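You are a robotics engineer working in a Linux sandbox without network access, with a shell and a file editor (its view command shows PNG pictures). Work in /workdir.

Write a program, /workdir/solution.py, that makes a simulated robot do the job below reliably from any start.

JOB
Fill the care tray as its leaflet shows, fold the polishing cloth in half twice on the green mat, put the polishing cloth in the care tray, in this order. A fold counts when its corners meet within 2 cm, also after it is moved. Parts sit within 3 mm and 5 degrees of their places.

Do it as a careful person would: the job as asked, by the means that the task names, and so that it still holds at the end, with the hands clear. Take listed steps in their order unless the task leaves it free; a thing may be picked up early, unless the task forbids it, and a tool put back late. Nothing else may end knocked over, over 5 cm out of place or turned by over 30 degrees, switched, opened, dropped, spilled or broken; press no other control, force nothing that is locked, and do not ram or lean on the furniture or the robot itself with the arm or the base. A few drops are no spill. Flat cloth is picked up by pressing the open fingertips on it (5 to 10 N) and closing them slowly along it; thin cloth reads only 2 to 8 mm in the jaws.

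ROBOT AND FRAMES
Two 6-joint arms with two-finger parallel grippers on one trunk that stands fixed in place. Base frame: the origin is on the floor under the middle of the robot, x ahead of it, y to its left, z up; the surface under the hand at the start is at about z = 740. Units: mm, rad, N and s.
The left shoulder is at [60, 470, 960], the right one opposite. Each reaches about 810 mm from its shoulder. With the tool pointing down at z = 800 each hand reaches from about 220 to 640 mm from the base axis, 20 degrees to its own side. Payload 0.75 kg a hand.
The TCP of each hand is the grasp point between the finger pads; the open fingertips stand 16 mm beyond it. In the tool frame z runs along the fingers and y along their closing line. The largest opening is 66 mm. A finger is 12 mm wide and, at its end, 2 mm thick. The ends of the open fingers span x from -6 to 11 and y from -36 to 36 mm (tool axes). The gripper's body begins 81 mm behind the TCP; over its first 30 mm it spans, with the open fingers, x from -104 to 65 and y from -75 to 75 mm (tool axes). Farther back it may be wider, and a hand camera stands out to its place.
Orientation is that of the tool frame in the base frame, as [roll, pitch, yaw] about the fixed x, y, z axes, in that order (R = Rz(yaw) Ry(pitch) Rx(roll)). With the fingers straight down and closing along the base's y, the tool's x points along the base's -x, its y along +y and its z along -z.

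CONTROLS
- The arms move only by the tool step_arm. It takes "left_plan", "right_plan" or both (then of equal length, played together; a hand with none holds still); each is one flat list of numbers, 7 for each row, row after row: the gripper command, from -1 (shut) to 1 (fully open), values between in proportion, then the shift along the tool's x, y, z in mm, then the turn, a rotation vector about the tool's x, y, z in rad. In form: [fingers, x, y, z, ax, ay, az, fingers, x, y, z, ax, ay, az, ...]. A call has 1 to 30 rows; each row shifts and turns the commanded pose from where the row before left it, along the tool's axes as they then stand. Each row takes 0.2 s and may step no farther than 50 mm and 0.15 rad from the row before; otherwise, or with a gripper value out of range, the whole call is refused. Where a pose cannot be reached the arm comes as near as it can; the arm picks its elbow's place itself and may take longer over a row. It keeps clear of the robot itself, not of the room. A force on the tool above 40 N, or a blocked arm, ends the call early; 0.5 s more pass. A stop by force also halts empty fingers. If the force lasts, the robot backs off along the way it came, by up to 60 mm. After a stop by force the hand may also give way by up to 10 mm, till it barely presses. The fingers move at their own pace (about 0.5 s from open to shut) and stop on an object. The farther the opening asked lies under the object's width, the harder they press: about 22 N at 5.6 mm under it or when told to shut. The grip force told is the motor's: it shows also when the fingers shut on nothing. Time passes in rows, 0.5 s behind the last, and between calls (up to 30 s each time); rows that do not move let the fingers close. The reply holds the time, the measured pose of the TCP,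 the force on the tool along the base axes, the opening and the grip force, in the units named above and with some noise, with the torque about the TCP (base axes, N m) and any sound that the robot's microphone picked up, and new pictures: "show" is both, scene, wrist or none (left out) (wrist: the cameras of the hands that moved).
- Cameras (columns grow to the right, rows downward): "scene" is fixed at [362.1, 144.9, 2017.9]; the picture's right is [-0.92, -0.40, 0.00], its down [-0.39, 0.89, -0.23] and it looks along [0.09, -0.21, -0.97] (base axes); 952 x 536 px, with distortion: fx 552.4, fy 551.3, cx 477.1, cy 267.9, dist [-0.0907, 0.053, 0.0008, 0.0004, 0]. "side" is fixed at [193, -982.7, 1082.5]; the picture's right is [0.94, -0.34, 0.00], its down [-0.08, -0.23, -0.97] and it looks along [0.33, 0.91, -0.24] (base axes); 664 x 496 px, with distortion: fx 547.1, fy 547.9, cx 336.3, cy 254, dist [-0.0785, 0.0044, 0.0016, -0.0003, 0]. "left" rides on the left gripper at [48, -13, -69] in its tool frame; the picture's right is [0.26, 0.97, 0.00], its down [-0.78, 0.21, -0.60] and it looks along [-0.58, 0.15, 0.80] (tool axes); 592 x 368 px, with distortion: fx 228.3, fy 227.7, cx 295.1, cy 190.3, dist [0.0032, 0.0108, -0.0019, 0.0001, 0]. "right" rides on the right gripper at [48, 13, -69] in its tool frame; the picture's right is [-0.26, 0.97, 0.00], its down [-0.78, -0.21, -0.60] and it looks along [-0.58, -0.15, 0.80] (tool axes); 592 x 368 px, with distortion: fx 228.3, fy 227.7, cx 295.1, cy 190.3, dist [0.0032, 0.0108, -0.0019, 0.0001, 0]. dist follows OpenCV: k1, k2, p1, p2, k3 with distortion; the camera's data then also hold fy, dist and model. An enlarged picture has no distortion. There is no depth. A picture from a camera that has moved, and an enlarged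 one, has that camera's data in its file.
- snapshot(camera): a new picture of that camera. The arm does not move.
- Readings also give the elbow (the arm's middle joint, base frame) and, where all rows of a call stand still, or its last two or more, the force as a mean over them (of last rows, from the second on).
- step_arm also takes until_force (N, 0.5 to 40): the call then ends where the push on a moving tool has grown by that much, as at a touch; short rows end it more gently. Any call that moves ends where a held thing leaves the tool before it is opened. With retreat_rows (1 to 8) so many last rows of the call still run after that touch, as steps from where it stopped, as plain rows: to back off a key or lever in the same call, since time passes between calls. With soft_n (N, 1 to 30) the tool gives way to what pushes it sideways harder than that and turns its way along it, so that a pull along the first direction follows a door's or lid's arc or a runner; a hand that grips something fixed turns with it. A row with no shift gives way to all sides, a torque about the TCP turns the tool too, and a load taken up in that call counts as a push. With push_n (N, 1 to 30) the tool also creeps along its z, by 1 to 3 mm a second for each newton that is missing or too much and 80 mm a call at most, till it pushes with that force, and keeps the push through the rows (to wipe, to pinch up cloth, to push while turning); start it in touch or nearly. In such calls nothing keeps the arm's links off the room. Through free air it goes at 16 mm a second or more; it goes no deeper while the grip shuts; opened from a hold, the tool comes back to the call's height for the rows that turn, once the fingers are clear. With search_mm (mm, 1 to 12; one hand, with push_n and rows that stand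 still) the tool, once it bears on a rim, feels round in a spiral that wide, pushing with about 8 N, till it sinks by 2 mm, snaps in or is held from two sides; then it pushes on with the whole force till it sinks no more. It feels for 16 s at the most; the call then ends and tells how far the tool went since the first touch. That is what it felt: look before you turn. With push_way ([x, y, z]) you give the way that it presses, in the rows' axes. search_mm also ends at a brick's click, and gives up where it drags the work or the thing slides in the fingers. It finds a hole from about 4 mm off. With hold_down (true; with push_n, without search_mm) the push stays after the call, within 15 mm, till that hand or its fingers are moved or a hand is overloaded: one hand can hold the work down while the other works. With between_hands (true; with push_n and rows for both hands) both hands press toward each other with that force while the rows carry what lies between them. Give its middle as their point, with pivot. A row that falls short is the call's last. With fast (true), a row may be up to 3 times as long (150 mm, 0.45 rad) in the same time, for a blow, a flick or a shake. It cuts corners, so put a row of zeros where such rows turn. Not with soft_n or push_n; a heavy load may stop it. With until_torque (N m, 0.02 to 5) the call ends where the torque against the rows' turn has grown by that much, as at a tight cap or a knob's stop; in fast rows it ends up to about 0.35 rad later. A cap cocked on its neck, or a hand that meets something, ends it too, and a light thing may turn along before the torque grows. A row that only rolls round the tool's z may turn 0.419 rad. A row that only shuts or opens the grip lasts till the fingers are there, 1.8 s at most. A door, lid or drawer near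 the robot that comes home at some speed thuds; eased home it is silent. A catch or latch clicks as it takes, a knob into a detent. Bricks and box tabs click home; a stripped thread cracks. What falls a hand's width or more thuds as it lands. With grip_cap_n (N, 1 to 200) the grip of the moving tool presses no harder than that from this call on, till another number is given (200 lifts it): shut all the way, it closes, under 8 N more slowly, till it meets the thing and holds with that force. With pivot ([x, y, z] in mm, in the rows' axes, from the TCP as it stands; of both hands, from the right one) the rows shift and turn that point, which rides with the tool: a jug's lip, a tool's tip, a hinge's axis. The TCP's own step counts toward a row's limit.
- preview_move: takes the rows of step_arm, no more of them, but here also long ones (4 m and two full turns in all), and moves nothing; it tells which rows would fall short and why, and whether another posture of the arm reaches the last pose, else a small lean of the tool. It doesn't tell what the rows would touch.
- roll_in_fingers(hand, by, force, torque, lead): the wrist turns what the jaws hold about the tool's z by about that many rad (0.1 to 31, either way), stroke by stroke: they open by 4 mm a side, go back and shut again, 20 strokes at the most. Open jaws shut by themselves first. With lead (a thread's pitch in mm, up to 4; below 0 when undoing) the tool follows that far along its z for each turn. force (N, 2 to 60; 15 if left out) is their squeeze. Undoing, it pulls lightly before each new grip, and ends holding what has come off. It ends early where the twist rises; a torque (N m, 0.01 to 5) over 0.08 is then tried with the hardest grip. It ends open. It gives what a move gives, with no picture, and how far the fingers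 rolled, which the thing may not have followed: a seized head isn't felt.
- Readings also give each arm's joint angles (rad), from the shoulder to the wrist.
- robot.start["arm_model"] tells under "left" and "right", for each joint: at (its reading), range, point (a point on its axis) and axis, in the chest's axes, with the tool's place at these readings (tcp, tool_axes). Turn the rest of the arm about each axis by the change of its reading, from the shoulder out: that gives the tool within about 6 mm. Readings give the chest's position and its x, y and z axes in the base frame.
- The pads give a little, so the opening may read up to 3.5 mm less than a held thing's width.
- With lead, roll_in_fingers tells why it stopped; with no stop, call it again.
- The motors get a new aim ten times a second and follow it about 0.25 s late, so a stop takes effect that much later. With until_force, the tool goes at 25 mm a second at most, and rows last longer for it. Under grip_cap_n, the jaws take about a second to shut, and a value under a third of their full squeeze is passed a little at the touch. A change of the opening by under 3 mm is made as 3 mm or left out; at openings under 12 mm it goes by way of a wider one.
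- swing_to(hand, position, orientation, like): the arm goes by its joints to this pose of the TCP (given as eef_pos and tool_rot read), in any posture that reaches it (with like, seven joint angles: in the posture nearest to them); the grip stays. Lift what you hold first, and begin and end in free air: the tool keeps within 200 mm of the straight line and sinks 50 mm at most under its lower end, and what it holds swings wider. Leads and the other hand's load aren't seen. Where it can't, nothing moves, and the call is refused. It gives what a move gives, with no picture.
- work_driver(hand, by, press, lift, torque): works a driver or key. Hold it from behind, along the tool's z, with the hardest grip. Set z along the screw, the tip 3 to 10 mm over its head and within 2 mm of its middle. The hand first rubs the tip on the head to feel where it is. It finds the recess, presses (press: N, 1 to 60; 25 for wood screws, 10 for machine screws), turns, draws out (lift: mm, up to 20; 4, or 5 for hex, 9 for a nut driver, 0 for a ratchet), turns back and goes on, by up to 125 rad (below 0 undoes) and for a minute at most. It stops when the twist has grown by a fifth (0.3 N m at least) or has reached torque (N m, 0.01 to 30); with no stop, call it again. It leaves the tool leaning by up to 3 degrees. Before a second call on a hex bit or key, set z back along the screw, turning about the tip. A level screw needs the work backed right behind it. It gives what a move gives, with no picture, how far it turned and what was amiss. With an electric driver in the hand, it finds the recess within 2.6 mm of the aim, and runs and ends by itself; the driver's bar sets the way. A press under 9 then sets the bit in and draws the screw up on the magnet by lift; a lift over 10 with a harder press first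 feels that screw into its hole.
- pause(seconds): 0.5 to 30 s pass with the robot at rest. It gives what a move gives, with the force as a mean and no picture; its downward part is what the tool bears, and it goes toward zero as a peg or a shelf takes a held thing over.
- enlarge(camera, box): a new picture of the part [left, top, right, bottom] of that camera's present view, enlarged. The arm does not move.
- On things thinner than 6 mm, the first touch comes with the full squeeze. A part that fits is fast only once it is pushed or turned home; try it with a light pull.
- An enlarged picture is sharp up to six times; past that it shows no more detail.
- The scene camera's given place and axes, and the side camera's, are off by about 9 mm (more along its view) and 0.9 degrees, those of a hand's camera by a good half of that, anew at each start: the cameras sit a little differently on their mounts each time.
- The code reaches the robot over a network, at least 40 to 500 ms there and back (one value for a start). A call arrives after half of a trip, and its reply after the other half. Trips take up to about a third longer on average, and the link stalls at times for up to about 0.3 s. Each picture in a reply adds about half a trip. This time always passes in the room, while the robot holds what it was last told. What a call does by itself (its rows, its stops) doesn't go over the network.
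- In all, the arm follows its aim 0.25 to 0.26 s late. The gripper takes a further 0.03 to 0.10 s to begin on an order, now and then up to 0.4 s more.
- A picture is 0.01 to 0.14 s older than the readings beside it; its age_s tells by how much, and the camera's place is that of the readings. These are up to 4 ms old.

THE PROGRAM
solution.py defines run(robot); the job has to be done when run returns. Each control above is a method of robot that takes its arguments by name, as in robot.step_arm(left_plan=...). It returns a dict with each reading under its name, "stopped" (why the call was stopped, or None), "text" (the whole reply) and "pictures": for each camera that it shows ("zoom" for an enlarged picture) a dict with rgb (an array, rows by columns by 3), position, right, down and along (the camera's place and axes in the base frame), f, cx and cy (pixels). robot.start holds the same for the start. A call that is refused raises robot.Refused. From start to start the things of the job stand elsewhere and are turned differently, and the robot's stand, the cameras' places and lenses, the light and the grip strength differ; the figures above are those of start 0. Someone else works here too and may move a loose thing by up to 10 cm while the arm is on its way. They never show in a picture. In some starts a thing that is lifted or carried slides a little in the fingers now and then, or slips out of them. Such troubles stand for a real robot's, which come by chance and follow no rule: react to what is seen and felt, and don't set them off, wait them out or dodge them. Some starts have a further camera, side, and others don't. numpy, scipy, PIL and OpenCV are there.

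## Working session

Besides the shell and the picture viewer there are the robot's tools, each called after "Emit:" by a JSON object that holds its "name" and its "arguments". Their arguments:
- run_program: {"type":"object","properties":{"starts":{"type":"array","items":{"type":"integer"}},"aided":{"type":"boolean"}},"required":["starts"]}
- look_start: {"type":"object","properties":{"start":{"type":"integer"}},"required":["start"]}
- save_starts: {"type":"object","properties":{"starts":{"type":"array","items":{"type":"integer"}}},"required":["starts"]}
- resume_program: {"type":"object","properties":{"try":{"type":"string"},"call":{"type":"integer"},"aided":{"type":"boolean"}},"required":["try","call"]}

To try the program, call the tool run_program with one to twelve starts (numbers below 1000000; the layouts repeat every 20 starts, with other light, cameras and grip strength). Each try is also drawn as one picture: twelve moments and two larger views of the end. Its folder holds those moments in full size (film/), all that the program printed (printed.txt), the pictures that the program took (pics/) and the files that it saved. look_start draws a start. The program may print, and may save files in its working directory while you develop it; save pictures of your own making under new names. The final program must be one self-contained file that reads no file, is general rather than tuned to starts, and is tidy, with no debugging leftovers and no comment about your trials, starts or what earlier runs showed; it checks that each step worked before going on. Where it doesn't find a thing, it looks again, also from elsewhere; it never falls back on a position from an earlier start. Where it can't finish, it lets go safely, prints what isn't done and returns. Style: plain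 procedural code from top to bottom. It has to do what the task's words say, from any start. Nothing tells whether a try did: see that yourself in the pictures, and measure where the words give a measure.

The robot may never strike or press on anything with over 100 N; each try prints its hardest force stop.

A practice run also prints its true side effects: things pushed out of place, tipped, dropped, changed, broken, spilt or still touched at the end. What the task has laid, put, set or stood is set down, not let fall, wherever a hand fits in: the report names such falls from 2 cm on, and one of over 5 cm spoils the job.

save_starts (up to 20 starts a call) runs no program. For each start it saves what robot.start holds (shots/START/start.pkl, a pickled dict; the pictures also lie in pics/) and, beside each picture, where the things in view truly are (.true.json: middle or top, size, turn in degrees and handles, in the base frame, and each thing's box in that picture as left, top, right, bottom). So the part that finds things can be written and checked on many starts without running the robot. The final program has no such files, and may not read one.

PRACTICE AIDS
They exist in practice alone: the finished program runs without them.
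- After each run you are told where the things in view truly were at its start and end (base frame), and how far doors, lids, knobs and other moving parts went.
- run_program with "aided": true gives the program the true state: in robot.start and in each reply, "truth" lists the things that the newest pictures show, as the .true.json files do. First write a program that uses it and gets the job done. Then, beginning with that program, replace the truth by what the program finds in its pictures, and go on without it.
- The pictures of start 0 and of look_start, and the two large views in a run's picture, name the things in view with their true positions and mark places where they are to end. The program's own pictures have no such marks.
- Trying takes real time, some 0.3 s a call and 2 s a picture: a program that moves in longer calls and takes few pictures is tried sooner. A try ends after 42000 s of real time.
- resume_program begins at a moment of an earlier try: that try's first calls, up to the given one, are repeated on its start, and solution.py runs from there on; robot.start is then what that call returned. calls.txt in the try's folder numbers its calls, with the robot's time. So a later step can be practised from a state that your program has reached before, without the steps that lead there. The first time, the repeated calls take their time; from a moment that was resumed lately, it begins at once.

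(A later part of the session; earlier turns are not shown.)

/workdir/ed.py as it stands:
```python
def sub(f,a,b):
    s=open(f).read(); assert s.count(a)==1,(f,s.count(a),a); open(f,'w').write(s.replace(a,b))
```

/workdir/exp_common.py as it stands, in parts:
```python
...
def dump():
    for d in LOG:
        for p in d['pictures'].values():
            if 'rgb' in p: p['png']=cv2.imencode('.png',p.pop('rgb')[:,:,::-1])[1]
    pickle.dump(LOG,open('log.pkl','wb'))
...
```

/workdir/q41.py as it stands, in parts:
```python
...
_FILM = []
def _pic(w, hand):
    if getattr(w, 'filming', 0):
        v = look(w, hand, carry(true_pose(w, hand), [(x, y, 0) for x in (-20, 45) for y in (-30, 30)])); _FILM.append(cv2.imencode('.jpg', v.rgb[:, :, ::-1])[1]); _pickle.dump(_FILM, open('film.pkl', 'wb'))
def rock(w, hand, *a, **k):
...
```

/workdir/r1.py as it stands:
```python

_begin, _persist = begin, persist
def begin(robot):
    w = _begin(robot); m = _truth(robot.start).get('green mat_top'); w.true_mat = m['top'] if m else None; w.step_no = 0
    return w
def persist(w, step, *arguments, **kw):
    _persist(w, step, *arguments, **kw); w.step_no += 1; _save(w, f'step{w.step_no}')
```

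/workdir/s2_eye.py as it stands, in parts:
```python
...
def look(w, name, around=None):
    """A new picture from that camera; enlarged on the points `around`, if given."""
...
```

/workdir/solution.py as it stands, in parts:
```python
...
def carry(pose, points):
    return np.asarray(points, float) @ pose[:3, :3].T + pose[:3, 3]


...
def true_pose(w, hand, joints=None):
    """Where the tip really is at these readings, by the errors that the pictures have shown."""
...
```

```bash
cd /workdir && cat s6_cloth.py
```

```text
# ---------------------------------------------------------------- seeing the cloth

def cloth_points(w, view, middle, half, step):
    """The points of a level grid that the cloth covers in this picture."""
    grid = ground_grid(middle, half, step, bench_z(w) + CLOTH_TOP)
    patch = ndimage.binary_opening(is_cloth(w, view, grid), np.ones((3, 3)))
    return grid[ndimage.binary_fill_holes(largest_patch(ndimage.binary_closing(patch, iterations=round(5 / step))))]


def cloth_outline(w, middle, half):
    """The cloth within this part of the bench: its corners (near left, near right, far right, far left) and points."""
    view = look(w, "scene", ground_grid(middle, half, 20, middle[2]).reshape(-1, 3))
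    points = cloth_points(w, view, middle, half, 0.7)
    if len(points) < 3000:
        raise Setback("the cloth was not found")
    yaw = wrap(np.radians(cv2.minAreaRect(points[:, :2].astype(np.float32))[2]), np.pi / 2)
    corners = np.array([points[(points @ heading(yaw + np.radians(angle))).argmax()] for angle in (135, -135, -45, 45)])
    note('   cloth', carry(np.linalg.inv(mat_pose(w)), corners)[:, :2].round().astype(int).tolist(), 'area', round(len(points) * 0.49 / 100))
    return corners, points


def see_cloth(w):
    """Find the whole cloth, with both hands out of the way."""
    for hand in HANDS:
        park(w, hand)
    points = cloth_points(w, look(w, "scene"), mat_pose(w)[:3, 3], (350, 600), 3)
    if len(points) < 300:
        raise Setback("the cloth was not found")
    return cloth_outline(w, (points.min(0) + points.max(0)) / 2, np.ptp(points, axis=0)[:2] / 2 + 25)


def cloth_shape(w, corners, points):
    """How far the work on the cloth has come, going by its outline."""
    share = len(points) * 0.7 ** 2 / CLOTH_SIZE ** 2
    width = np.linalg.norm(corners[[0, 2]] - corners[[1, 3]], axis=1).mean() / CLOTH_SIZE
    depth = np.linalg.norm(corners[[0, 2]] - corners[[3, 1]], axis=1).mean() / CLOTH_SIZE
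    in_tray = carry(np.linalg.inv(tray_pose(w)), points)
    if ((np.abs(in_tray[:, :2]) < np.add(TRAY_HALF, 3)).all(1) & (in_tray[:, 0] > INSERT_END - 10)).mean() > 0.97:
        return "in the tray" if 0.18 < share < 0.275 else "rumpled"
    if share > 0.8:
        return "flat"
    if 0.4 < share < 0.6 and width > 0.88 and depth < 0.62:
        return "folded once"
    if 0.18 < share < 0.34 and max(width, depth) < 0.65:
        return "folded twice"
    return "rumpled"


def check_unmoved(w, points):
    """Make sure that no cloth shows outside the place where it was seen."""
    grid = ground_grid((points.min(0) + points.max(0)) / 2, np.ptp(points, axis=0)[:2] / 2 + 50, 2, points[0, 2])
    view = look(w, "scene", grid[::10, ::10].reshape(-1, 3))
    yellow = grid[ndimage.binary_opening(is_cloth(w, view, grid), np.ones((3, 3)))]
    outside = (cKDTree(points[::7]).query(yellow)[0] > 7).sum() * 2 ** 2
    note('   outside', outside)
    if outside > 600:
        raise Setback("the cloth has been moved")


def on_outline(points, spot, inward):
    """This spot, moved along `inward` onto the mat at the cloth's outermost edge."""
    near = points[np.abs((points - spot) @ np.cross(UP, inward)) < 10]
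    return spot + inward * ((near - spot) @ inward).min() + UP * (MAT_TOP - CLOTH_TOP)


def leftward_of(w, corners):
    """The way across the twice folded cloth from its open side: as it was folded, unless it has been turned since."""
    seen = unit(corners[[0, 3]].mean(0) - corners[[1, 2]].mean(0))
    return w.leftward if seen @ w.leftward > 0.995 else seen


def open_corner(w, corners, points, inward):
    """A frame on the mat at the cloth's far right corner, with x pointing away along its right edge and y inward."""
    far, near = np.cross(inward, UP), points[np.linalg.norm(points - corners[2], axis=1) < 45]
    place = far * (near @ far).max() + inward * (near @ inward).min() + UP * (bench_z(w) + MAT_TOP)
    return frame(place, np.c_[far, inward, UP])


def read_layers(w, view, corner):
    """Seen from outside, each layer's hem is a step from dark to bright, and the top layer's is the innermost.

    Returns the top layer's corner, and how far inward the next hem lies, both from the outermost corner."""
    local = ground_grid((-18, 20), (32, 36), 0.25, 5)
    xs, ys, grid = local[:, 0, 0], local[0, :, 1], carry(corner, local)
    cloth = largest_patch(ndimage.binary_opening(is_cloth(w, view, grid), iterations=4))
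    shade = np.nan_to_num(colours_at(view, grid)[..., :2].mean(-1))
    sharp, soft = (ndimage.gaussian_filter(shade, (4, width), order=(0, 1)) for width in (1.6, 8))
    labels, _ = ndimage.label((sharp - soft > 0.01) & ndimage.binary_dilation(cloth, iterations=5))
    lengths = np.array([0] + [np.ptp(xs[rows]) for rows, _ in ndimage.find_objects(labels)])
    hems = lengths[labels] > 12
    innermost = np.where(hems, ys, -99).max(1)
    end = np.argmax(np.r_[(np.diff(innermost) < -2) & (xs[1:] > -30), True]) - 4
    if innermost[end] == -99 or cloth[-1].any() or cloth[:, 0].any():
        raise Setback("the cloth's corner is not where it was")
    outermost = np.array([xs[cloth.any(1)].max(), ys[cloth[xs > -25].any(0)].min()])
    second = ys[hems[end - 20] & (ys < innermost[end - 20] - 3.5)].max(initial=outermost[1])
    return (xs[end], innermost[end] - 2.7) - outermost, max(0, second - 1.5 - outermost[1])


# ---------------------------------------------------------------- gripping the cloth

def can_follow(w, hand, poses, gap):
    """Whether the arm can pass through these poses with the hand's body clear of everything."""
    points = hand_points(gap)
    body = points[points[:, 2] < -20]
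    steps = [(start, difference(end, start)) for start, end in zip(poses, poses[1:])]
    way = [nudged(start, step * share) for start, step in steps
           for share in np.linspace(0, 1, 2 + int(np.linalg.norm(step[:3]) / 15))]
    return (within_reach(w, hand, poses[0]) and all(reach_to_spare(w, hand, pose, True) > 12 for pose in way)
            and all(room_around(w, carry(pose, body)) > 7 for pose in way[::2]))


def pressing(w, hand, force):
    """The options for pressing down, and a little toward the shoulder, or the soft arm would skid outward."""
    pose = true_pose(w, hand)
    way = unit(-UP - 0.45 * heading(bearing(pose[:3, 3] - w.arms[hand].shoulder))) @ pose[:3, :3]
    return dict(push_n=force, push_way=[float(value) for value in way])


def hover(w, hand, pose, opening):
    w.arms[hand].gap, above = opening, shifted(pose, UP * 18)
    if np.linalg.norm(difference(above, true_pose(w, hand))[:3]) > 8:
        travel(w, hand, above)


def land(w, hand, pose, drift=0.0):
    """Bring the hovering fingertips down on this pose till they touch, and again if they are off it.

    `drift` is how far forward the soft arm tends to land."""
    aim = shifted(pose, -drift * mat_pose(w)[:3, 0])
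    for attempt in range(4):
        if attempt:
            glide(w, {hand: [shifted(true_pose(w, hand), UP * 35), shifted(aim, UP * 18)]}, 8)
        glide(w, {hand: [shifted(aim, UP * 7)]}, 4)
        glide(w, {hand: [shifted(aim, -UP * 5)]}, 3, until_force=4)
        miss = (true_pose(w, hand) - pose)[:3, 3] * [1, 1, 0]
        note('   land', hand, (miss @ pose[:3, :2]).round(1))
        if (np.abs(miss @ pose[:3, :2]) < (3.5, 2.2)).all():
            return
        aim = shifted(aim, -0.4 * miss)


def shut_on_cloth(w, hand, thinnest, thickest, force):
    """Ease the push, so that the fingers can slide, and shut them fully. Returns whether they hold the cloth."""
    arm = w.arms[hand]
    note('   closed', w.reading[hand + "_finger_gap"], round(w.reading[hand + '_finger_force']))
    waiting = w.reading[hand + "_finger_gap"] * (w.reading[hand + "_finger_force"] < 5)
    set_gap(w, {hand: [waiting] * 3 + [0, 0]}, **pressing(w, hand, force))
    if w.reading[hand + "_finger_force"] < 15 or w.reading[hand + "_finger_gap"] > thickest:
        note('   weak', w.reading[hand + "_finger_gap"], w.reading[hand + "_finger_force"])
        set_gap(w, {hand: [w.reading[hand + "_finger_gap"] + 4.5, 0, 0]})
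    note('   shut', w.reading[hand + "_finger_gap"], round(w.reading[hand + '_finger_force']))
    if not thinnest < w.reading[hand + "_finger_gap"] < thickest:
        set_gap(w, {hand: [30, 30]})
        return False
    arm.load, arm.trail = w.reading[hand + "_finger_gap"], [true_pose(w, hand)]
    return True


def pinch(w, hand, pose):
    """Press the open fingertips on flat cloth and close them slowly along it."""
    for opening in PINCH_OPENINGS:
        hover(w, hand, pose, opening)
        land(w, hand, pose, 1.2)
        gaps = [*closing(opening, 10.5), 0, 0]
        play(w, {hand: [true_pose(w, hand)] * len(gaps)}, {hand: gaps}, **pressing(w, hand, 9.0))
        if shut_on_cloth(w, hand, 1.2, 5.5, 1.0):
            return
    raise Setback(f"the {hand} hand did not get the cloth")


def fingertips(w, hand, inward):
    """The outer and the inner fingertip."""
    tips = carry(true_pose(w, hand), [(0, side * w.reading[hand + "_finger_gap"] / 2, 0) for side in (1, -1)])
    return tips[np.argsort(tips @ inward)]


def rocked(pin, inward, axes, gap, climb):
    """The pose with the inner fingertip at `pin`, and by `climb` higher than the outer one."""
    tilt = turn(np.cross(inward, UP) * np.arcsin(climb / gap))
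    return frame(pin - tilt @ inward * gap / 2, tilt @ axes)


def closing(first, last):
    """Openings from the first to the last, in steps that the gripper does not leave out."""
    return np.linspace(first, last, 1 + int((first - last) / 3.3))


def rock(w, hand, inward, floor, steps, force, ahead=0.0):
    """While pressing, close toward the inner fingertip, set `ahead` by so much, with the outer one at height `floor`.

    A step gives the opening and how much higher the inner tip is. Returns the height at which the outer tip ends."""
    outer, inner = fingertips(w, hand, inward)
    level = turn(np.cross(UP, inward) * np.arcsin(unit(inner - outer)[2])) @ true_pose(w, hand)[:3, :3]
    pin = np.r_[inner[:2], floor] + inward * ahead
    track = [rocked(pin + UP * climb, inward, level, gap, climb) for gap, climb in steps]
    play(w, {hand: track}, {hand: [gap for gap, _ in steps]}, **pressing(w, hand, force))
    return fingertips(w, hand, inward)[0, 2]


def sweep(w, hand, inward, floor, thick, depth, lack):
    """Set the pin down by `lack` farther in, and close toward it. Toward the end it comes off the cloth.

    Each step makes up for the tilt that friction has left out. If the pin slides, it is set lower."""
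    gaps = closing(depth + 2 * lack, 14.6)
    climbs = thick + np.interp(gaps, (14.6, 18, 25), (2.5, 0.7, -0.2))
    rock(w, hand, inward, floor, [(gaps[0], TIP_CLEAR)] + [(gaps[0], climbs[0])] * 3, 9.0, lack)
    for step in range(1, len(gaps)):
        pin = fingertips(w, hand, inward)[1]
        rock(w, hand, inward, floor, [(gaps[k], climbs[k]) for k in (step - 1, step, step)], 9.0)
        note('   step', round(gaps[step]), ((fingertips(w, hand, inward) - pin) @ inward).round(1), np.diff(fingertips(w, hand, inward)[:, 2]).round(1), round(climbs[step], 1), (fingertips(w, hand, inward)[0, 2] - floor).round(1), w.reading[hand + '_force'])
        if (pin - fingertips(w, hand, inward)[1]) @ inward > 1:
            climbs -= 0.3


def scoop_pose(edge, inward, axes, layers, opening):
    """The pose in which a scoop at this point of the lowest layer's edge begins, with the inner fingertip down."""
    pin = edge + inward * (SCOOP_DEPTHS[layers] + 3.5) + UP * LAYER * layers
    return rocked(pin, inward, axes, opening, LAYER * layers - 2.5)


def scoop(w, hand, points, edge, inward, axes, layers, opening):
    """Take all layers at their edge, and lift it a little.

    The inner fingertip feels how thick they are. The outer one slides along the mat up to them, or if it sticks, is
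    set down nearer. Then the inner one pins them, so that they rise into a ridge, and comes off before they shut."""
    thick, depth = LAYER * layers, SCOOP_DEPTHS[layers]
    _x = _where = lambda tag: note('  ', tag, ((fingertips(w, hand, inward) - edge) @ inward).round(1), (fingertips(w, hand, inward)[:, 2] - bench_z(w) - MAT_TOP).round(1), w.reading[hand + '_force'][2]) or _close(w, hand)
    for gap in (opening, opening - 8):
        hover(w, hand, scoop_pose(edge, inward, axes, layers, gap), gap)
        check_unmoved(w, points)
        land(w, hand, scoop_pose(edge, inward, axes, layers, gap))
        set_gap(w, {hand: [gap] * 5}, **pressing(w, hand, 3.5))
        _where('felt')
        top = fingertips(w, hand, inward)[1, 2]
        floor = rock(w, hand, inward, top - thick, [(step, TIP_CLEAR) for step in [*closing(gap, depth), depth]], 3.5)
        _where(f'jog {top - floor:.1f}')
        if (edge - fingertips(w, hand, inward)[0]) @ inward < 4.3:
            break
    thick = (thick + np.clip(top - floor, 0.5 * thick, 1.6 * thick)) / 2
    lack = np.clip(depth - (fingertips(w, hand, inward)[1] - edge) @ inward, -5, 4)
    sweep(w, hand, inward, floor, thick, depth, lack if layers == 4 and abs(lack) > 1.5 else 0)
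    _where('swept')
    thinnest, push = {2: (1.2, 2.5), 4: (3.25, 1.0)}[layers]
    if not shut_on_cloth(w, hand, thinnest, 8.6, push):
        raise Setback(f"the {hand} hand did not get the cloth")
    _close(w, hand)
    glide(w, {hand: [shifted(true_pose(w, hand), UP * 15 + inward * 4)]}, 8)
    note('   lifted', w.reading[hand + '_finger_gap'], round(w.reading[hand + '_finger_force']))
    if w.reading[hand + "_finger_gap"] < thinnest:
        raise Setback(f"a layer of the cloth slid out of the {hand} hand")


def leaning_to_reach(w, hand, base, spot, yaw, gap):
    """The least leaning pose in which the hand reaches this spot of the frame `base`."""
    for lean in np.radians(np.arange(0, 43, 6)):
        pose = base @ frame(spot, hand_axes(yaw, lean))
        if can_follow(w, hand, [pose, shifted(pose, UP * 30)], gap):
            return pose
    raise Setback("the cloth's corner is out of reach")


def drag(w, hand, pose, shift):
    """Set the shut fingertips down in this pose, and slide the cloth that lies uppermost under them."""
    w.arms[hand].gap = 0.0
    travel(w, hand, shifted(pose, UP * 22))
    glide(w, {hand: [shifted(pose, UP * 14)]}, 4)
    glide(w, {hand: [pose]}, 3, until_force=3)
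    first = true_pose(w, hand)  # DEV
    goal, stroke = true_pose(w, hand)[:3, 3] + shift, shift + 4 * unit(shift) + 2 * mat_pose(w)[:3, 0]
    for _ in range(3):
        glide(w, {hand: [shifted(true_pose(w, hand), stroke)]}, 3, **pressing(w, hand, 2.0))
        note('   drawn', shift[:2].round(), (true_pose(w, hand) - first)[:3, 3].round(1), 'z', round(first[2, 3] - bench_z(w) - MAT_TOP, 1))
        stroke = (goal - true_pose(w, hand)[:3, 3]) * [1, 1, 0]
        if stroke @ unit(shift) < 2.5:
            break
    glide(w, {hand: [shifted(true_pose(w, hand), UP * 30)]}, 8)


def release(w, paths, opening):
    """Open the fingers only a little, so that the layers stay, and take them away through these poses."""
    set_gap(w, {hand: np.linspace(opening / 2.7, opening, 4) for hand in paths})
    glide(w, paths, 12)


def put_cloth_back(w):
    """Each hand that still holds the cloth goes back the way that it came, and lets go."""
    holders = [hand for hand in HANDS if w.arms[hand].load and not w.arms[hand].holds]
    if holders:
        trails = {hand: w.arms[hand].trail for hand in holders}
        count = min(len(trail) for trail in trails.values())
        ways = {hand: trail[::-1][:count - 1] + [shifted(trail[0], UP * 5)] for hand, trail in trails.items()}
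        try:
            glide(w, ways, 12)
        finally:
            release(w, {hand: [true_pose(w, hand) @ frame(UP * -40)] for hand in holders}, 26)


# ---------------------------------------------------------------- folding

def first_way(w, hand, grip, offset):
    """The price of the least leaning poses by which a hand takes its end of the middle line to the front, and these."""
    side, half = SIDE[hand], CLOTH_SIZE / 2 - PINCH_INSET + 4.5
    for price, first, last in sorted((abs(first - 20) + abs(last - 20) + abs(first - last), first, last)
                                     for first in range(16, 45, 4) for last in range(4, 29, 4)):
        poses = [grip @ frame(0, turn([0, -np.radians(first), 0]))]
        for x, z, tilt, slack in FIRST_FOLD:
            lean = np.radians(np.interp(x, (-60, 10), (last, first)))
            axes = turn([0, -np.radians(tilt), 0]) @ hand_axes(-side * np.pi / 2, lean)
            poses.append(mat_pose(w) @ frame(offset + (x, side * (half - slack), z), axes))
        poses.insert(-1, poses[-2] @ frame(UP * -35))
        if can_follow(w, hand, poses, 30):
            return price, poses
    return np.inf, None


def later_price(w, middle, leftward):
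    """The price of folding and stowing a strip that lies with its middle at this point."""
    folding = second_way(w, middle + leftward * CLOTH_SIZE / 2, -leftward, CLOTH_SIZE)[0]
    return folding + 2 * np.degrees(stowing_way(w, middle - leftward * CLOTH_SIZE / 2, leftward, 0, SCOOP_OPENING)[0])


def plan_first_fold(w, corners):
    """Each hand's poses for the first fold, placed so that the later steps are within reach too."""
    ahead, leftward = mat_pose(w)[:3, :2].T
    middles = {hand: corners[ENDS[hand]].mean(0) + PINCH_AHEAD * ahead for hand in HANDS}
    across = unit(middles["left"] - middles["right"])
    grips = {hand: frame(middles[hand] - side * PINCH_INSET * across, hand_axes(bearing(-side * across)))
             for hand, side in SIDE.items()}
    best = (np.inf, None)
    for shift in (20, 10, 0, -7, -14):
        offset = np.array([max(-10, NEAREST_CREASE - w.state[0] - FIRST_FOLD[-2][0]), shift, 0])
        middle = carry(mat_pose(w), offset + (FIRST_FOLD[-2][0] + 56, 0, MAT_TOP))
        later = np.mean([min(300, later_price(w, middle + error * leftward, leftward)) for error in (-10, 0, 10)])
        if later < best[0]:
            ways = {hand: first_way(w, hand, grips[hand], offset) for hand in HANDS}
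            price = later + sum(price for price, _ in ways.values()) + abs(shift - 14) / 2
            note('   plan', offset, round(later, 1), [price for price, _ in ways.values()])
            best = min(best, (price, {hand: poses for hand, (_, poses) in ways.items()}), key=lambda plan: plan[0])
    if best[1] is None:
        raise Stuck("the cloth is out of reach")
    return best[1]


def pinched_far(w, corners):
    """The hands that have pinched the cloth well beyond the middle between their two corners."""
    far = unit(corners[[3, 2]].mean(0) - corners[[0, 1]].mean(0))
    drawn_in, _ = cloth_outline(w, corners.mean(0), (175, 175))
    note('   skews', np.round([(drawn_in[ENDS[hand]].mean(0) - true_pose(w, hand)[:3, 3]) @ far for hand in HANDS], 1), 'lengths', ((drawn_in[[3, 2]] - drawn_in[[0, 1]]) @ far).round())
    return [hand for hand in HANDS if (true_pose(w, hand)[:3, 3] - drawn_in[ENDS[hand]].mean(0)) @ far > 8.5]


def fold_first(w, corners, points):
    """Pinch both ends of the middle line, lift till the halves hang together, and lay them down toward the robot."""
    ways = plan_first_fold(w, corners)
    for hand in HANDS:
        hover(w, hand, ways[hand][0], PINCH_OPENINGS[0])
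    check_unmoved(w, points)
    for hand in HANDS:
        pinch(w, hand, ways[hand][0])
    w.pinched_far = pinched_far(w, corners)
    glide(w, {hand: [shifted(true_pose(w, hand), UP * 90), ways[hand][1]] for hand in HANDS}, 15)
    note('   hang', np.linalg.norm((true_pose(w, 'left') - true_pose(w, 'right'))[:3, 3]).round(1), [w.reading[h + k] for h in HANDS for k in ('_finger_gap', '_finger_force')])
    _hang(w)
    glide(w, {hand: ways[hand][1:6] for hand in HANDS}, 12)
    glide(w, {hand: ways[hand][6:7] for hand in HANDS})
    release(w, {hand: [true_pose(w, hand) @ frame(UP * -35), ways[hand][-1]] for hand in HANDS}, 22)


def jutting_corner(points, end, far, inward):
    """How far behind this far corner of the strip the other half's corner juts out of the outline, or 0."""
    back, out = ((end - points) @ np.c_[far, inward]).T
    lags = np.arange(5, 56)
    widths = np.array([out[np.abs(back - lag) < 1].max(initial=-CLOTH_SIZE) for lag in lags])
    steps = widths[7:] - widths[:-7]
    return lags[7 + steps.argmax()] if steps.max() > 1.6 else 0


def even_fold(w):
    """Where the two halves end apart, slide the upper one into line with the lower one; back, if they draw apart."""
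    corners, points = see_cloth(w)
    for hand in HANDS:
        upper_short, last_lag = hand in w.pinched_far, np.inf
        for _ in range(2):
            near, end = corners[ENDS[hand]]
            far = unit(end - near)
            inward = SIDE[hand] * np.cross(far, UP)
            lag = jutting_corner(points, end, far, inward)
            note('EVEN', hand, 'lag', lag, 'short', upper_short)
            if lag < 14:
                break
            upper_short, last_lag = upper_short != (lag > last_lag + 3), lag
            gain, depth = (0.9, 80) if upper_short else (-1.3, 62)
            spot = near + depth * far + 28 * inward + UP * (MAT_TOP - CLOTH_TOP)
            pose = leaning_to_reach(w, hand, frame(spot), 0, bearing(spot - w.arms[hand].shoulder), 0)
            drag(w, hand, pose, gain * min(lag, 33) * (far + 0.23 * inward))
            corners, points = see_cloth(w)
            _judge(w, 'FOLD1')


def folding_poses(goal, inward, lean, tilt):
    """Poses that carry the gripped edge over to the point `goal` of the other one. The last two unroll the hem.

    The hem lands farther from a tilted hand; from a leaning one less far, and more to the front."""
    steps = [(239, 40, 0.15), (199, 78, 0.35), (149, 105, 0.55), (96, 72, 0.8), (46, 18, 1), (25, 38, 1), (10, 53, 1)]
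    yaw = bearing(inward) + np.pi / 2
    goal = goal + (inward * (lean - tilt) - heading(yaw) * lean) / 4
    return [frame(goal - back * inward + UP * z, hand_axes(yaw, *np.radians([lean, -tilt * share])))
            for back, z, share in steps]


def second_way(w, edge, inward, length):
    """The best way to fold this edge of the strip over: price, hand, lean, tilt, and how far to pull it back first."""
    choices = [("left", tilt, pull) for tilt in range(0, 37, 6) for pull in (0, 30, 60, 90)]
    choices += [("right", tilt, 0) for tilt in (-12, 0, 12)]
    ways = [(1.5 * lean + abs(tilt + 12) + 3 * max(0, lean - 24, tilt - 24) + pull / 10, hand, lean, tilt, pull)
            for lean in (0, 6, 12, 18, 21, 24, 27, 30, 33) for hand, tilt, pull in choices]
    for price, hand, lean, tilt, pull in sorted(ways):
        axes, goal = hand_axes(bearing(inward) + np.pi / 2, np.radians(lean)), edge + (length - pull) * inward
        first = scoop_pose(edge, inward, axes, 2, SCOOP_OPENING)
        last = rocked(edge + inward * 40, inward, axes, 14.6, 4.5)
        swept = carry(frame(edge - inward * pull + UP * 10, first[:3, :3]), [(x, 0, 0) for x in range(-80, 81, 20)])
        if pull and not (within_reach(w, "right", frame(goal, hand_axes(0.0))) and room_around(w, swept) > 10):
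            continue
        if can_follow(w, hand, [first, last] + folding_poses(goal, inward, lean, tilt), 32):
            return price, hand, lean, tilt, pull
    return np.inf, None, 0, 0, 0


def fold_second(w, corners, points):
    """Scoop up the middle of the left edge, both layers, and carry it over to the right one."""
    inward = unit(corners[2] - corners[3])
    edge = on_outline(points, corners[[0, 3]].mean(0), inward)
    goal = on_outline(points, corners[[1, 2]].mean(0), -inward)
    _, hand, lean, tilt, pull = second_way(w, edge, inward, (goal - edge) @ inward)
    if hand is None:
        raise Stuck("the folded cloth is out of reach")
    note('fold 2:', hand, 'lean', lean, 'tilt', tilt, 'pull', pull, 'length', round((goal - edge) @ inward))
    scoop(w, hand, points, edge, inward, hand_axes(bearing(inward) + np.pi / 2, np.radians(lean)), 2, SCOOP_OPENING)
    thin = w.reading[hand + "_finger_gap"] < 3.6
    aside = (true_pose(w, hand)[:3, 3] - edge) @ np.cross(UP, inward)
    if pull:
        raised = shifted(true_pose(w, hand), UP * 22)
        glide(w, {hand: [raised, shifted(raised, -inward * pull)]}, 10)
        corners, points = cloth_outline(w, goal - inward * (pull + 40), (100, 90))
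        inward = unit((corners[[1, 2]].mean(0) + aside * np.cross(UP, inward) - true_pose(w, hand)[:3, 3]) * [1, 1, 0])
        before = goal  # DEV
        goal = on_outline(points, corners[[1, 2]].mean(0), -inward)
        note('   pulled', (goal - before).round(), 'yaw', np.degrees(bearing(inward)).round(1), 'taut', ((goal - true_pose(w, hand)[:3, 3]) @ inward).round(1)); _judge(w, 'FOLD1')
    w.lower_edge, w.lower_corner, w.leftward, w.overhang = goal, corners[2], -inward, None
    poses = folding_poses(goal + aside * np.cross(UP, inward) - 15 * thin * inward, inward, lean, tilt)
    glide(w, {hand: poses[:-2]}, 12)
    note('   laid', (true_pose(w, hand) - poses[-3])[:3, 3].round(), w.reading[hand + '_finger_gap'])
    set_gap(w, {hand: np.linspace(12, 32, 4)})
    glide(w, {hand: poses[-2:]}, 12)


def square_cloth(w):
    """Look at the four corners from close by. If they lie apart, slide the upper two toward the lower two."""
    corners, points = see_cloth(w)
    unmoved = np.linalg.norm(w.lower_edge + 75 * w.leftward - corners.mean(0)) < 25
    if w.overhang is None:
        outermost = on_outline(points, w.lower_edge, w.leftward) if unmoved else w.lower_edge
        w.overhang = np.clip((w.lower_edge - outermost) @ w.leftward, -3, 30)
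    overhang = max(0, w.overhang, unmoved * ((w.lower_corner - corners[2]) @ w.leftward + 1))
    for enough in (13, 16, 18, 20, np.inf):
        corner = open_corner(w, corners, points, leftward_of(w, corners))
        if enough > 13: _judge(w, f'FOLD2 sq{enough}')  # DEV
        w.arms["right"].gap = OPEN
        travel(w, "right", leaning_to_reach(w, "right", corner, (-22, 15, 50), np.pi / 2, OPEN))
        view = look(w, "right", carry(corner, [(x, y, z) for x in (-60, 14) for y in (-16, 56) for z in (0, 12)]))
        _keep_corner(w, view, corner, enough)
        top, second = read_layers(w, view, corner)
        short, beyond = top[1] - overhang, overhang - second
        apart = np.hypot(top[0], max(short, beyond + 4))
        shift = np.array([max(0, -8 - top[0]), min(1 + (beyond - short) / 2, np.inf if beyond > 12 else 0), 0])
        note('   layers', top, round(second, 1), 'overhang', round(overhang, 1), 'shift', shift[:2].round(), 'apart', round(apart, 1))
        if apart < enough or np.linalg.norm(shift) < 3.5:
            break
        pose = leaning_to_reach(w, "right", corner, (top[0] - 28, top[1] + 25, 0), 0, 0)
        drag(w, "right", pose, corner[:3, :3] @ shift)
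        overhang = max(0, overhang - max(0, shift[1])) + max(0, -0.7 * shift[1] - second)
        w.overhang -= max(0.15 * shift[1], shift[1])
        corners, points = see_cloth(w)
    if apart > 20:
        print("The cloth's corners could not be brought within 2 cm of each other.")


def stowing_way(w, edge, inward, aside, opening):
    """The least lean with which the right hand can take the folded cloth to the bay, and its poses."""
    yaw = bearing(inward) - np.pi / 2
    lifts = [(45, 45, 12), (65, 100, 15), (60, 160, 15)]
    steps = [(63, 160, 15), (66, 112, 17), (36, 82, 20), (-1, 62, 22), (-33, 48, 22)]
    for lean in np.radians([0, 6, 12, 18, 24, 30, 38]):
        poses = [scoop_pose(edge, inward, hand_axes(yaw, lean), 4, opening)]
        poses += [frame(edge + along * inward + UP * z, hand_axes(yaw, lean, np.radians(tilt)))
                  for along, z, tilt in lifts]
        poses += [tray_pose(w) @ frame((BAY_MIDDLE + aside, y, TRAY_FLOOR + z), hand_axes(0, lean, np.radians(tilt)))
                  for y, z, tilt in steps]
        if can_follow(w, "right", poses[:4], opening) and can_follow(w, "right", poses[3:], 32):
            return lean, poses
    return np.inf, None


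def stow_cloth(w, corners, points):
    """Scoop up all four layers at their open side, let them hang over the bay and lay them down in it."""
    hand, inward = "right", leftward_of(w, corners)
    edge = on_outline(points, corners[[1, 2]].mean(0) + np.cross(inward, UP), inward) + w.overhang * inward
    opening, aside = min(OPEN, SCOOP_OPENING + max(0, w.overhang - 3)), (edge - corners.mean(0)) @ np.cross(inward, UP)
    see_tray(w)
    lean, poses = stowing_way(w, edge, inward, aside, opening)
    if poses is None:
        raise Stuck("the folded cloth is out of reach")
    note('carry: lean', np.degrees(lean).round(), 'overhang', round(w.overhang, 1))
    planned = tray_pose(w)
    scoop(w, hand, points, edge, inward, hand_axes(bearing(inward) - np.pi / 2, lean), 4, opening)
    glide(w, {hand: poses[1:4]}, 15)
    track_tray(w)
    note('   tray', difference(tray_pose(w), planned)[[0, 1, 5]] * [1, 1, 57])
    poses = [tray_pose(w) @ np.linalg.inv(planned) @ pose for pose in poses]
    glide(w, {hand: poses[4:5]}, 15)
    note('   over', w.reading[hand + '_finger_gap'])
    glide(w, {hand: poses[5:]}, 10)
    release(w, {hand: [true_pose(w, hand) @ frame(UP * -60)]}, 32)


def change_cloth(w, work, before, after):
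    """Do this work on the cloth, if it has the shape for it, and see what has come of it."""
    corners, points = see_cloth(w)
    if cloth_shape(w, corners, points) == before:
        try:
            work(w, corners, points)
        finally:
            put_cloth_back(w)
        corners, points = see_cloth(w)
    shape = cloth_shape(w, corners, points)
    _judge(w, {'folded once': 'FOLD1', 'folded twice': 'FOLD2', 'in the tray': 'BAY'}[after])
    if shape == before:
        raise Setback(f"the cloth is still {before}")
    if shape != after:
        raise Stuck(f"the cloth is {shape} instead of {after}")
```

```bash
cd /workdir && python3 - <<'E'
from ed import sub
sub('q41.py', "v = look(w, hand, carry(true_pose(w, hand), [(x, y, 0) for x in (-20, 45) for y in (-30, 30)])); _FILM.append(cv2.imencode('.jpg', v.rgb[:, :, ::-1])[1]); _pickle.dump(_FILM, open('film.pkl', 'wb'))", "look(w, hand, carry(true_pose(w, hand), [(x, y, 0) for x in (-20, 45) for y in (-30, 30)]))")
E
./build.sh r1.py q41.py && python3 -c "import ast;ast.parse(open('solution.py').read())" && cat build.sh && cat tt.sh nn.sh && cat s7_run.py && grep -n "def look" -A32 s2_eye.py
```

```text
#!/bin/bash
cd /workdir; cat s[0-8]_*.py "$@" devhook.py > solution.py; python3 -m py_compile solution.py
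#!/bin/bash
# compact whole-job summary
cd /workdir; n=$(ls runs | tail -1 | cut -d_ -f1); for d in runs/${1:-$n}_*; do
echo -n "${d##*start} seat$(grep -c 'checkpoint step[2-8] ' $d/notes.txt) "
grep -E 'FOLD|swept|lifted|BAY|SETBACK|overhang|layers|limit|!! short' $d/notes.txt | sed -E 's/ top [0-9.]+//; s/from FR: //; s/swept \[ *(\S+) +(\S+) *\].*/sw\2/; s/(FOLD1) gaps ([0-9]+ [0-9]+).*/F1 \2/; s/, /,/g; s/carry: lean ([0-9]+).0 overhang/| oh/; s/lifted /l/; s/SETBACK the /!/; s/SETBACK /!/; s/worst //; s/layers.*shift (\[.*\]) apart/sh\1 ap/; s/!! [0-9]+ stopped.*limit.*/FORCE/; s/!! short.*/SHORT/; s/FOLD2/F2/; s/N[RL] |FL //g' | tr '\n' ' ' | tr -s ' '; grep -E "Error|Stopped|could not" $d/printed.txt | cut -c1-120 | tr '\n' ' '; echo; done
#!/bin/bash
# notes of the newest run (all its starts), filtered by an optional pattern
cd /workdir; n=$(ls runs | tail -1 | cut -d_ -f1); for d in runs/${2:-$n}_*; do echo "== $d"; grep -E "${1:-.}" $d/notes.txt | cut -c1-190; grep -E "Error|Stuck|Setback|not done" $d/printed.txt | cut -c1-160; done
# ---------------------------------------------------------------- the job

def persist(w, step, *arguments, tries=12):
    """Repeat a step after each setback, that often at the most."""
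    for attempt in range(tries):
        try:
            for hand in HANDS if attempt else ():
                rise(w, hand, 130)
            return step(w, *arguments)
        except Setback as setback:
            print(f"Trying again: {setback}.")
            note('SETBACK', setback, len(w.robot.log))
    raise Stuck(f"a step failed {tries} times")


def clear_hands(w):
    """Set down what a hand still holds, and take both hands away."""
    for hand in HANDS:
        name = w.arms[hand].holds
        if name:
            set_down(w, hand, standing_places(name, relay_spot(w, name)))
        park(w, hand)


def run(robot):
    w = begin(robot)
    steps = [("finding the mat and the tray", survey)]
    steps += [(f"putting the {name} in the tray", bring_to_tray, name) for name in PARTS]
    steps += [("checking the filled tray", check_tray),
              ("folding the cloth once", change_cloth, fold_first, "flat", "folded once"),
              ("evening out that fold", even_fold),
              ("folding it a second time", change_cloth, fold_second, "folded once", "folded twice"),
              ("squaring its corners", square_cloth),
              ("putting it in the tray", change_cloth, stow_cloth, "folded twice", "in the tray")]
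    for index, (_, *step) in enumerate(steps):
        try:
            persist(w, *step)
        except (Stuck, robot.Refused) as trouble:
            print(f"Stopped: {trouble}. Not done: {', '.join(step[0] for step in steps[index:])}.")
            try:
                persist(w, clear_hands, tries=3)
            except (Stuck, robot.Refused) as trouble:
                print(f"The hands could not be taken away: {trouble}.")
            return
    print("The parts and the folded cloth are in the tray.")
71:def look(w, name, around=None):
72-    """A new picture from that camera; enlarged on the points `around`, if given."""
73-    if around is None:
74-        view = make_view(call(w, "snapshot", camera=name)["pictures"][name], name)
75-    else:
76-        whole = w.lenses[name]
77-        whole.joints = None
78-        place_view(w, whole)
79-        pixels, size = project(whole, around), whole.size
80-        half = size / 2 * np.clip((np.ptp(pixels, axis=0) / size).max(), 1 / 6, 0.9)
81-        middle = np.clip((pixels.min(0) + pixels.max(0)) / 2, half, size - half)
82-        box = [float(value) for value in np.r_[middle - half, middle + half]]
83-        view = make_view(call(w, "enlarge", camera=name, box=box)["pictures"]["zoom"], name)
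84-    if name == "scene":
85-        place_view(w, view)
86-        return view
87-    arm, view.joints = w.arms[name], read_joints(w, name)
88-    pose = chain(arm, view.joints)[0]
89-    if arm.last_look is not None:
90-        travel = difference(pose, arm.last_look)
91-        loosen(w, name, np.exp(-np.linalg.norm(travel[:3]) / 150 - np.linalg.norm(travel[3:]) - 0.01))
92-    arm.last_look = pose
93-    place_view(w, view)
94-    for block in finger_blocks(w.reading[name + "_finger_gap"]):
95-        hide(view, carry(view.pose @ np.linalg.inv(arm.lens), block), int(2 + view.focal[0] / 200))
96-    return view
97-
98-
99-# ---------------------------------------------------------------- edges
100-# An outline is an array of rows: a point on an edge, the way along the edge, the way inward.
101-
102-def straight(start, end, inward, count):
103-    start, end = np.array(start, float), np.array(end, float)
```

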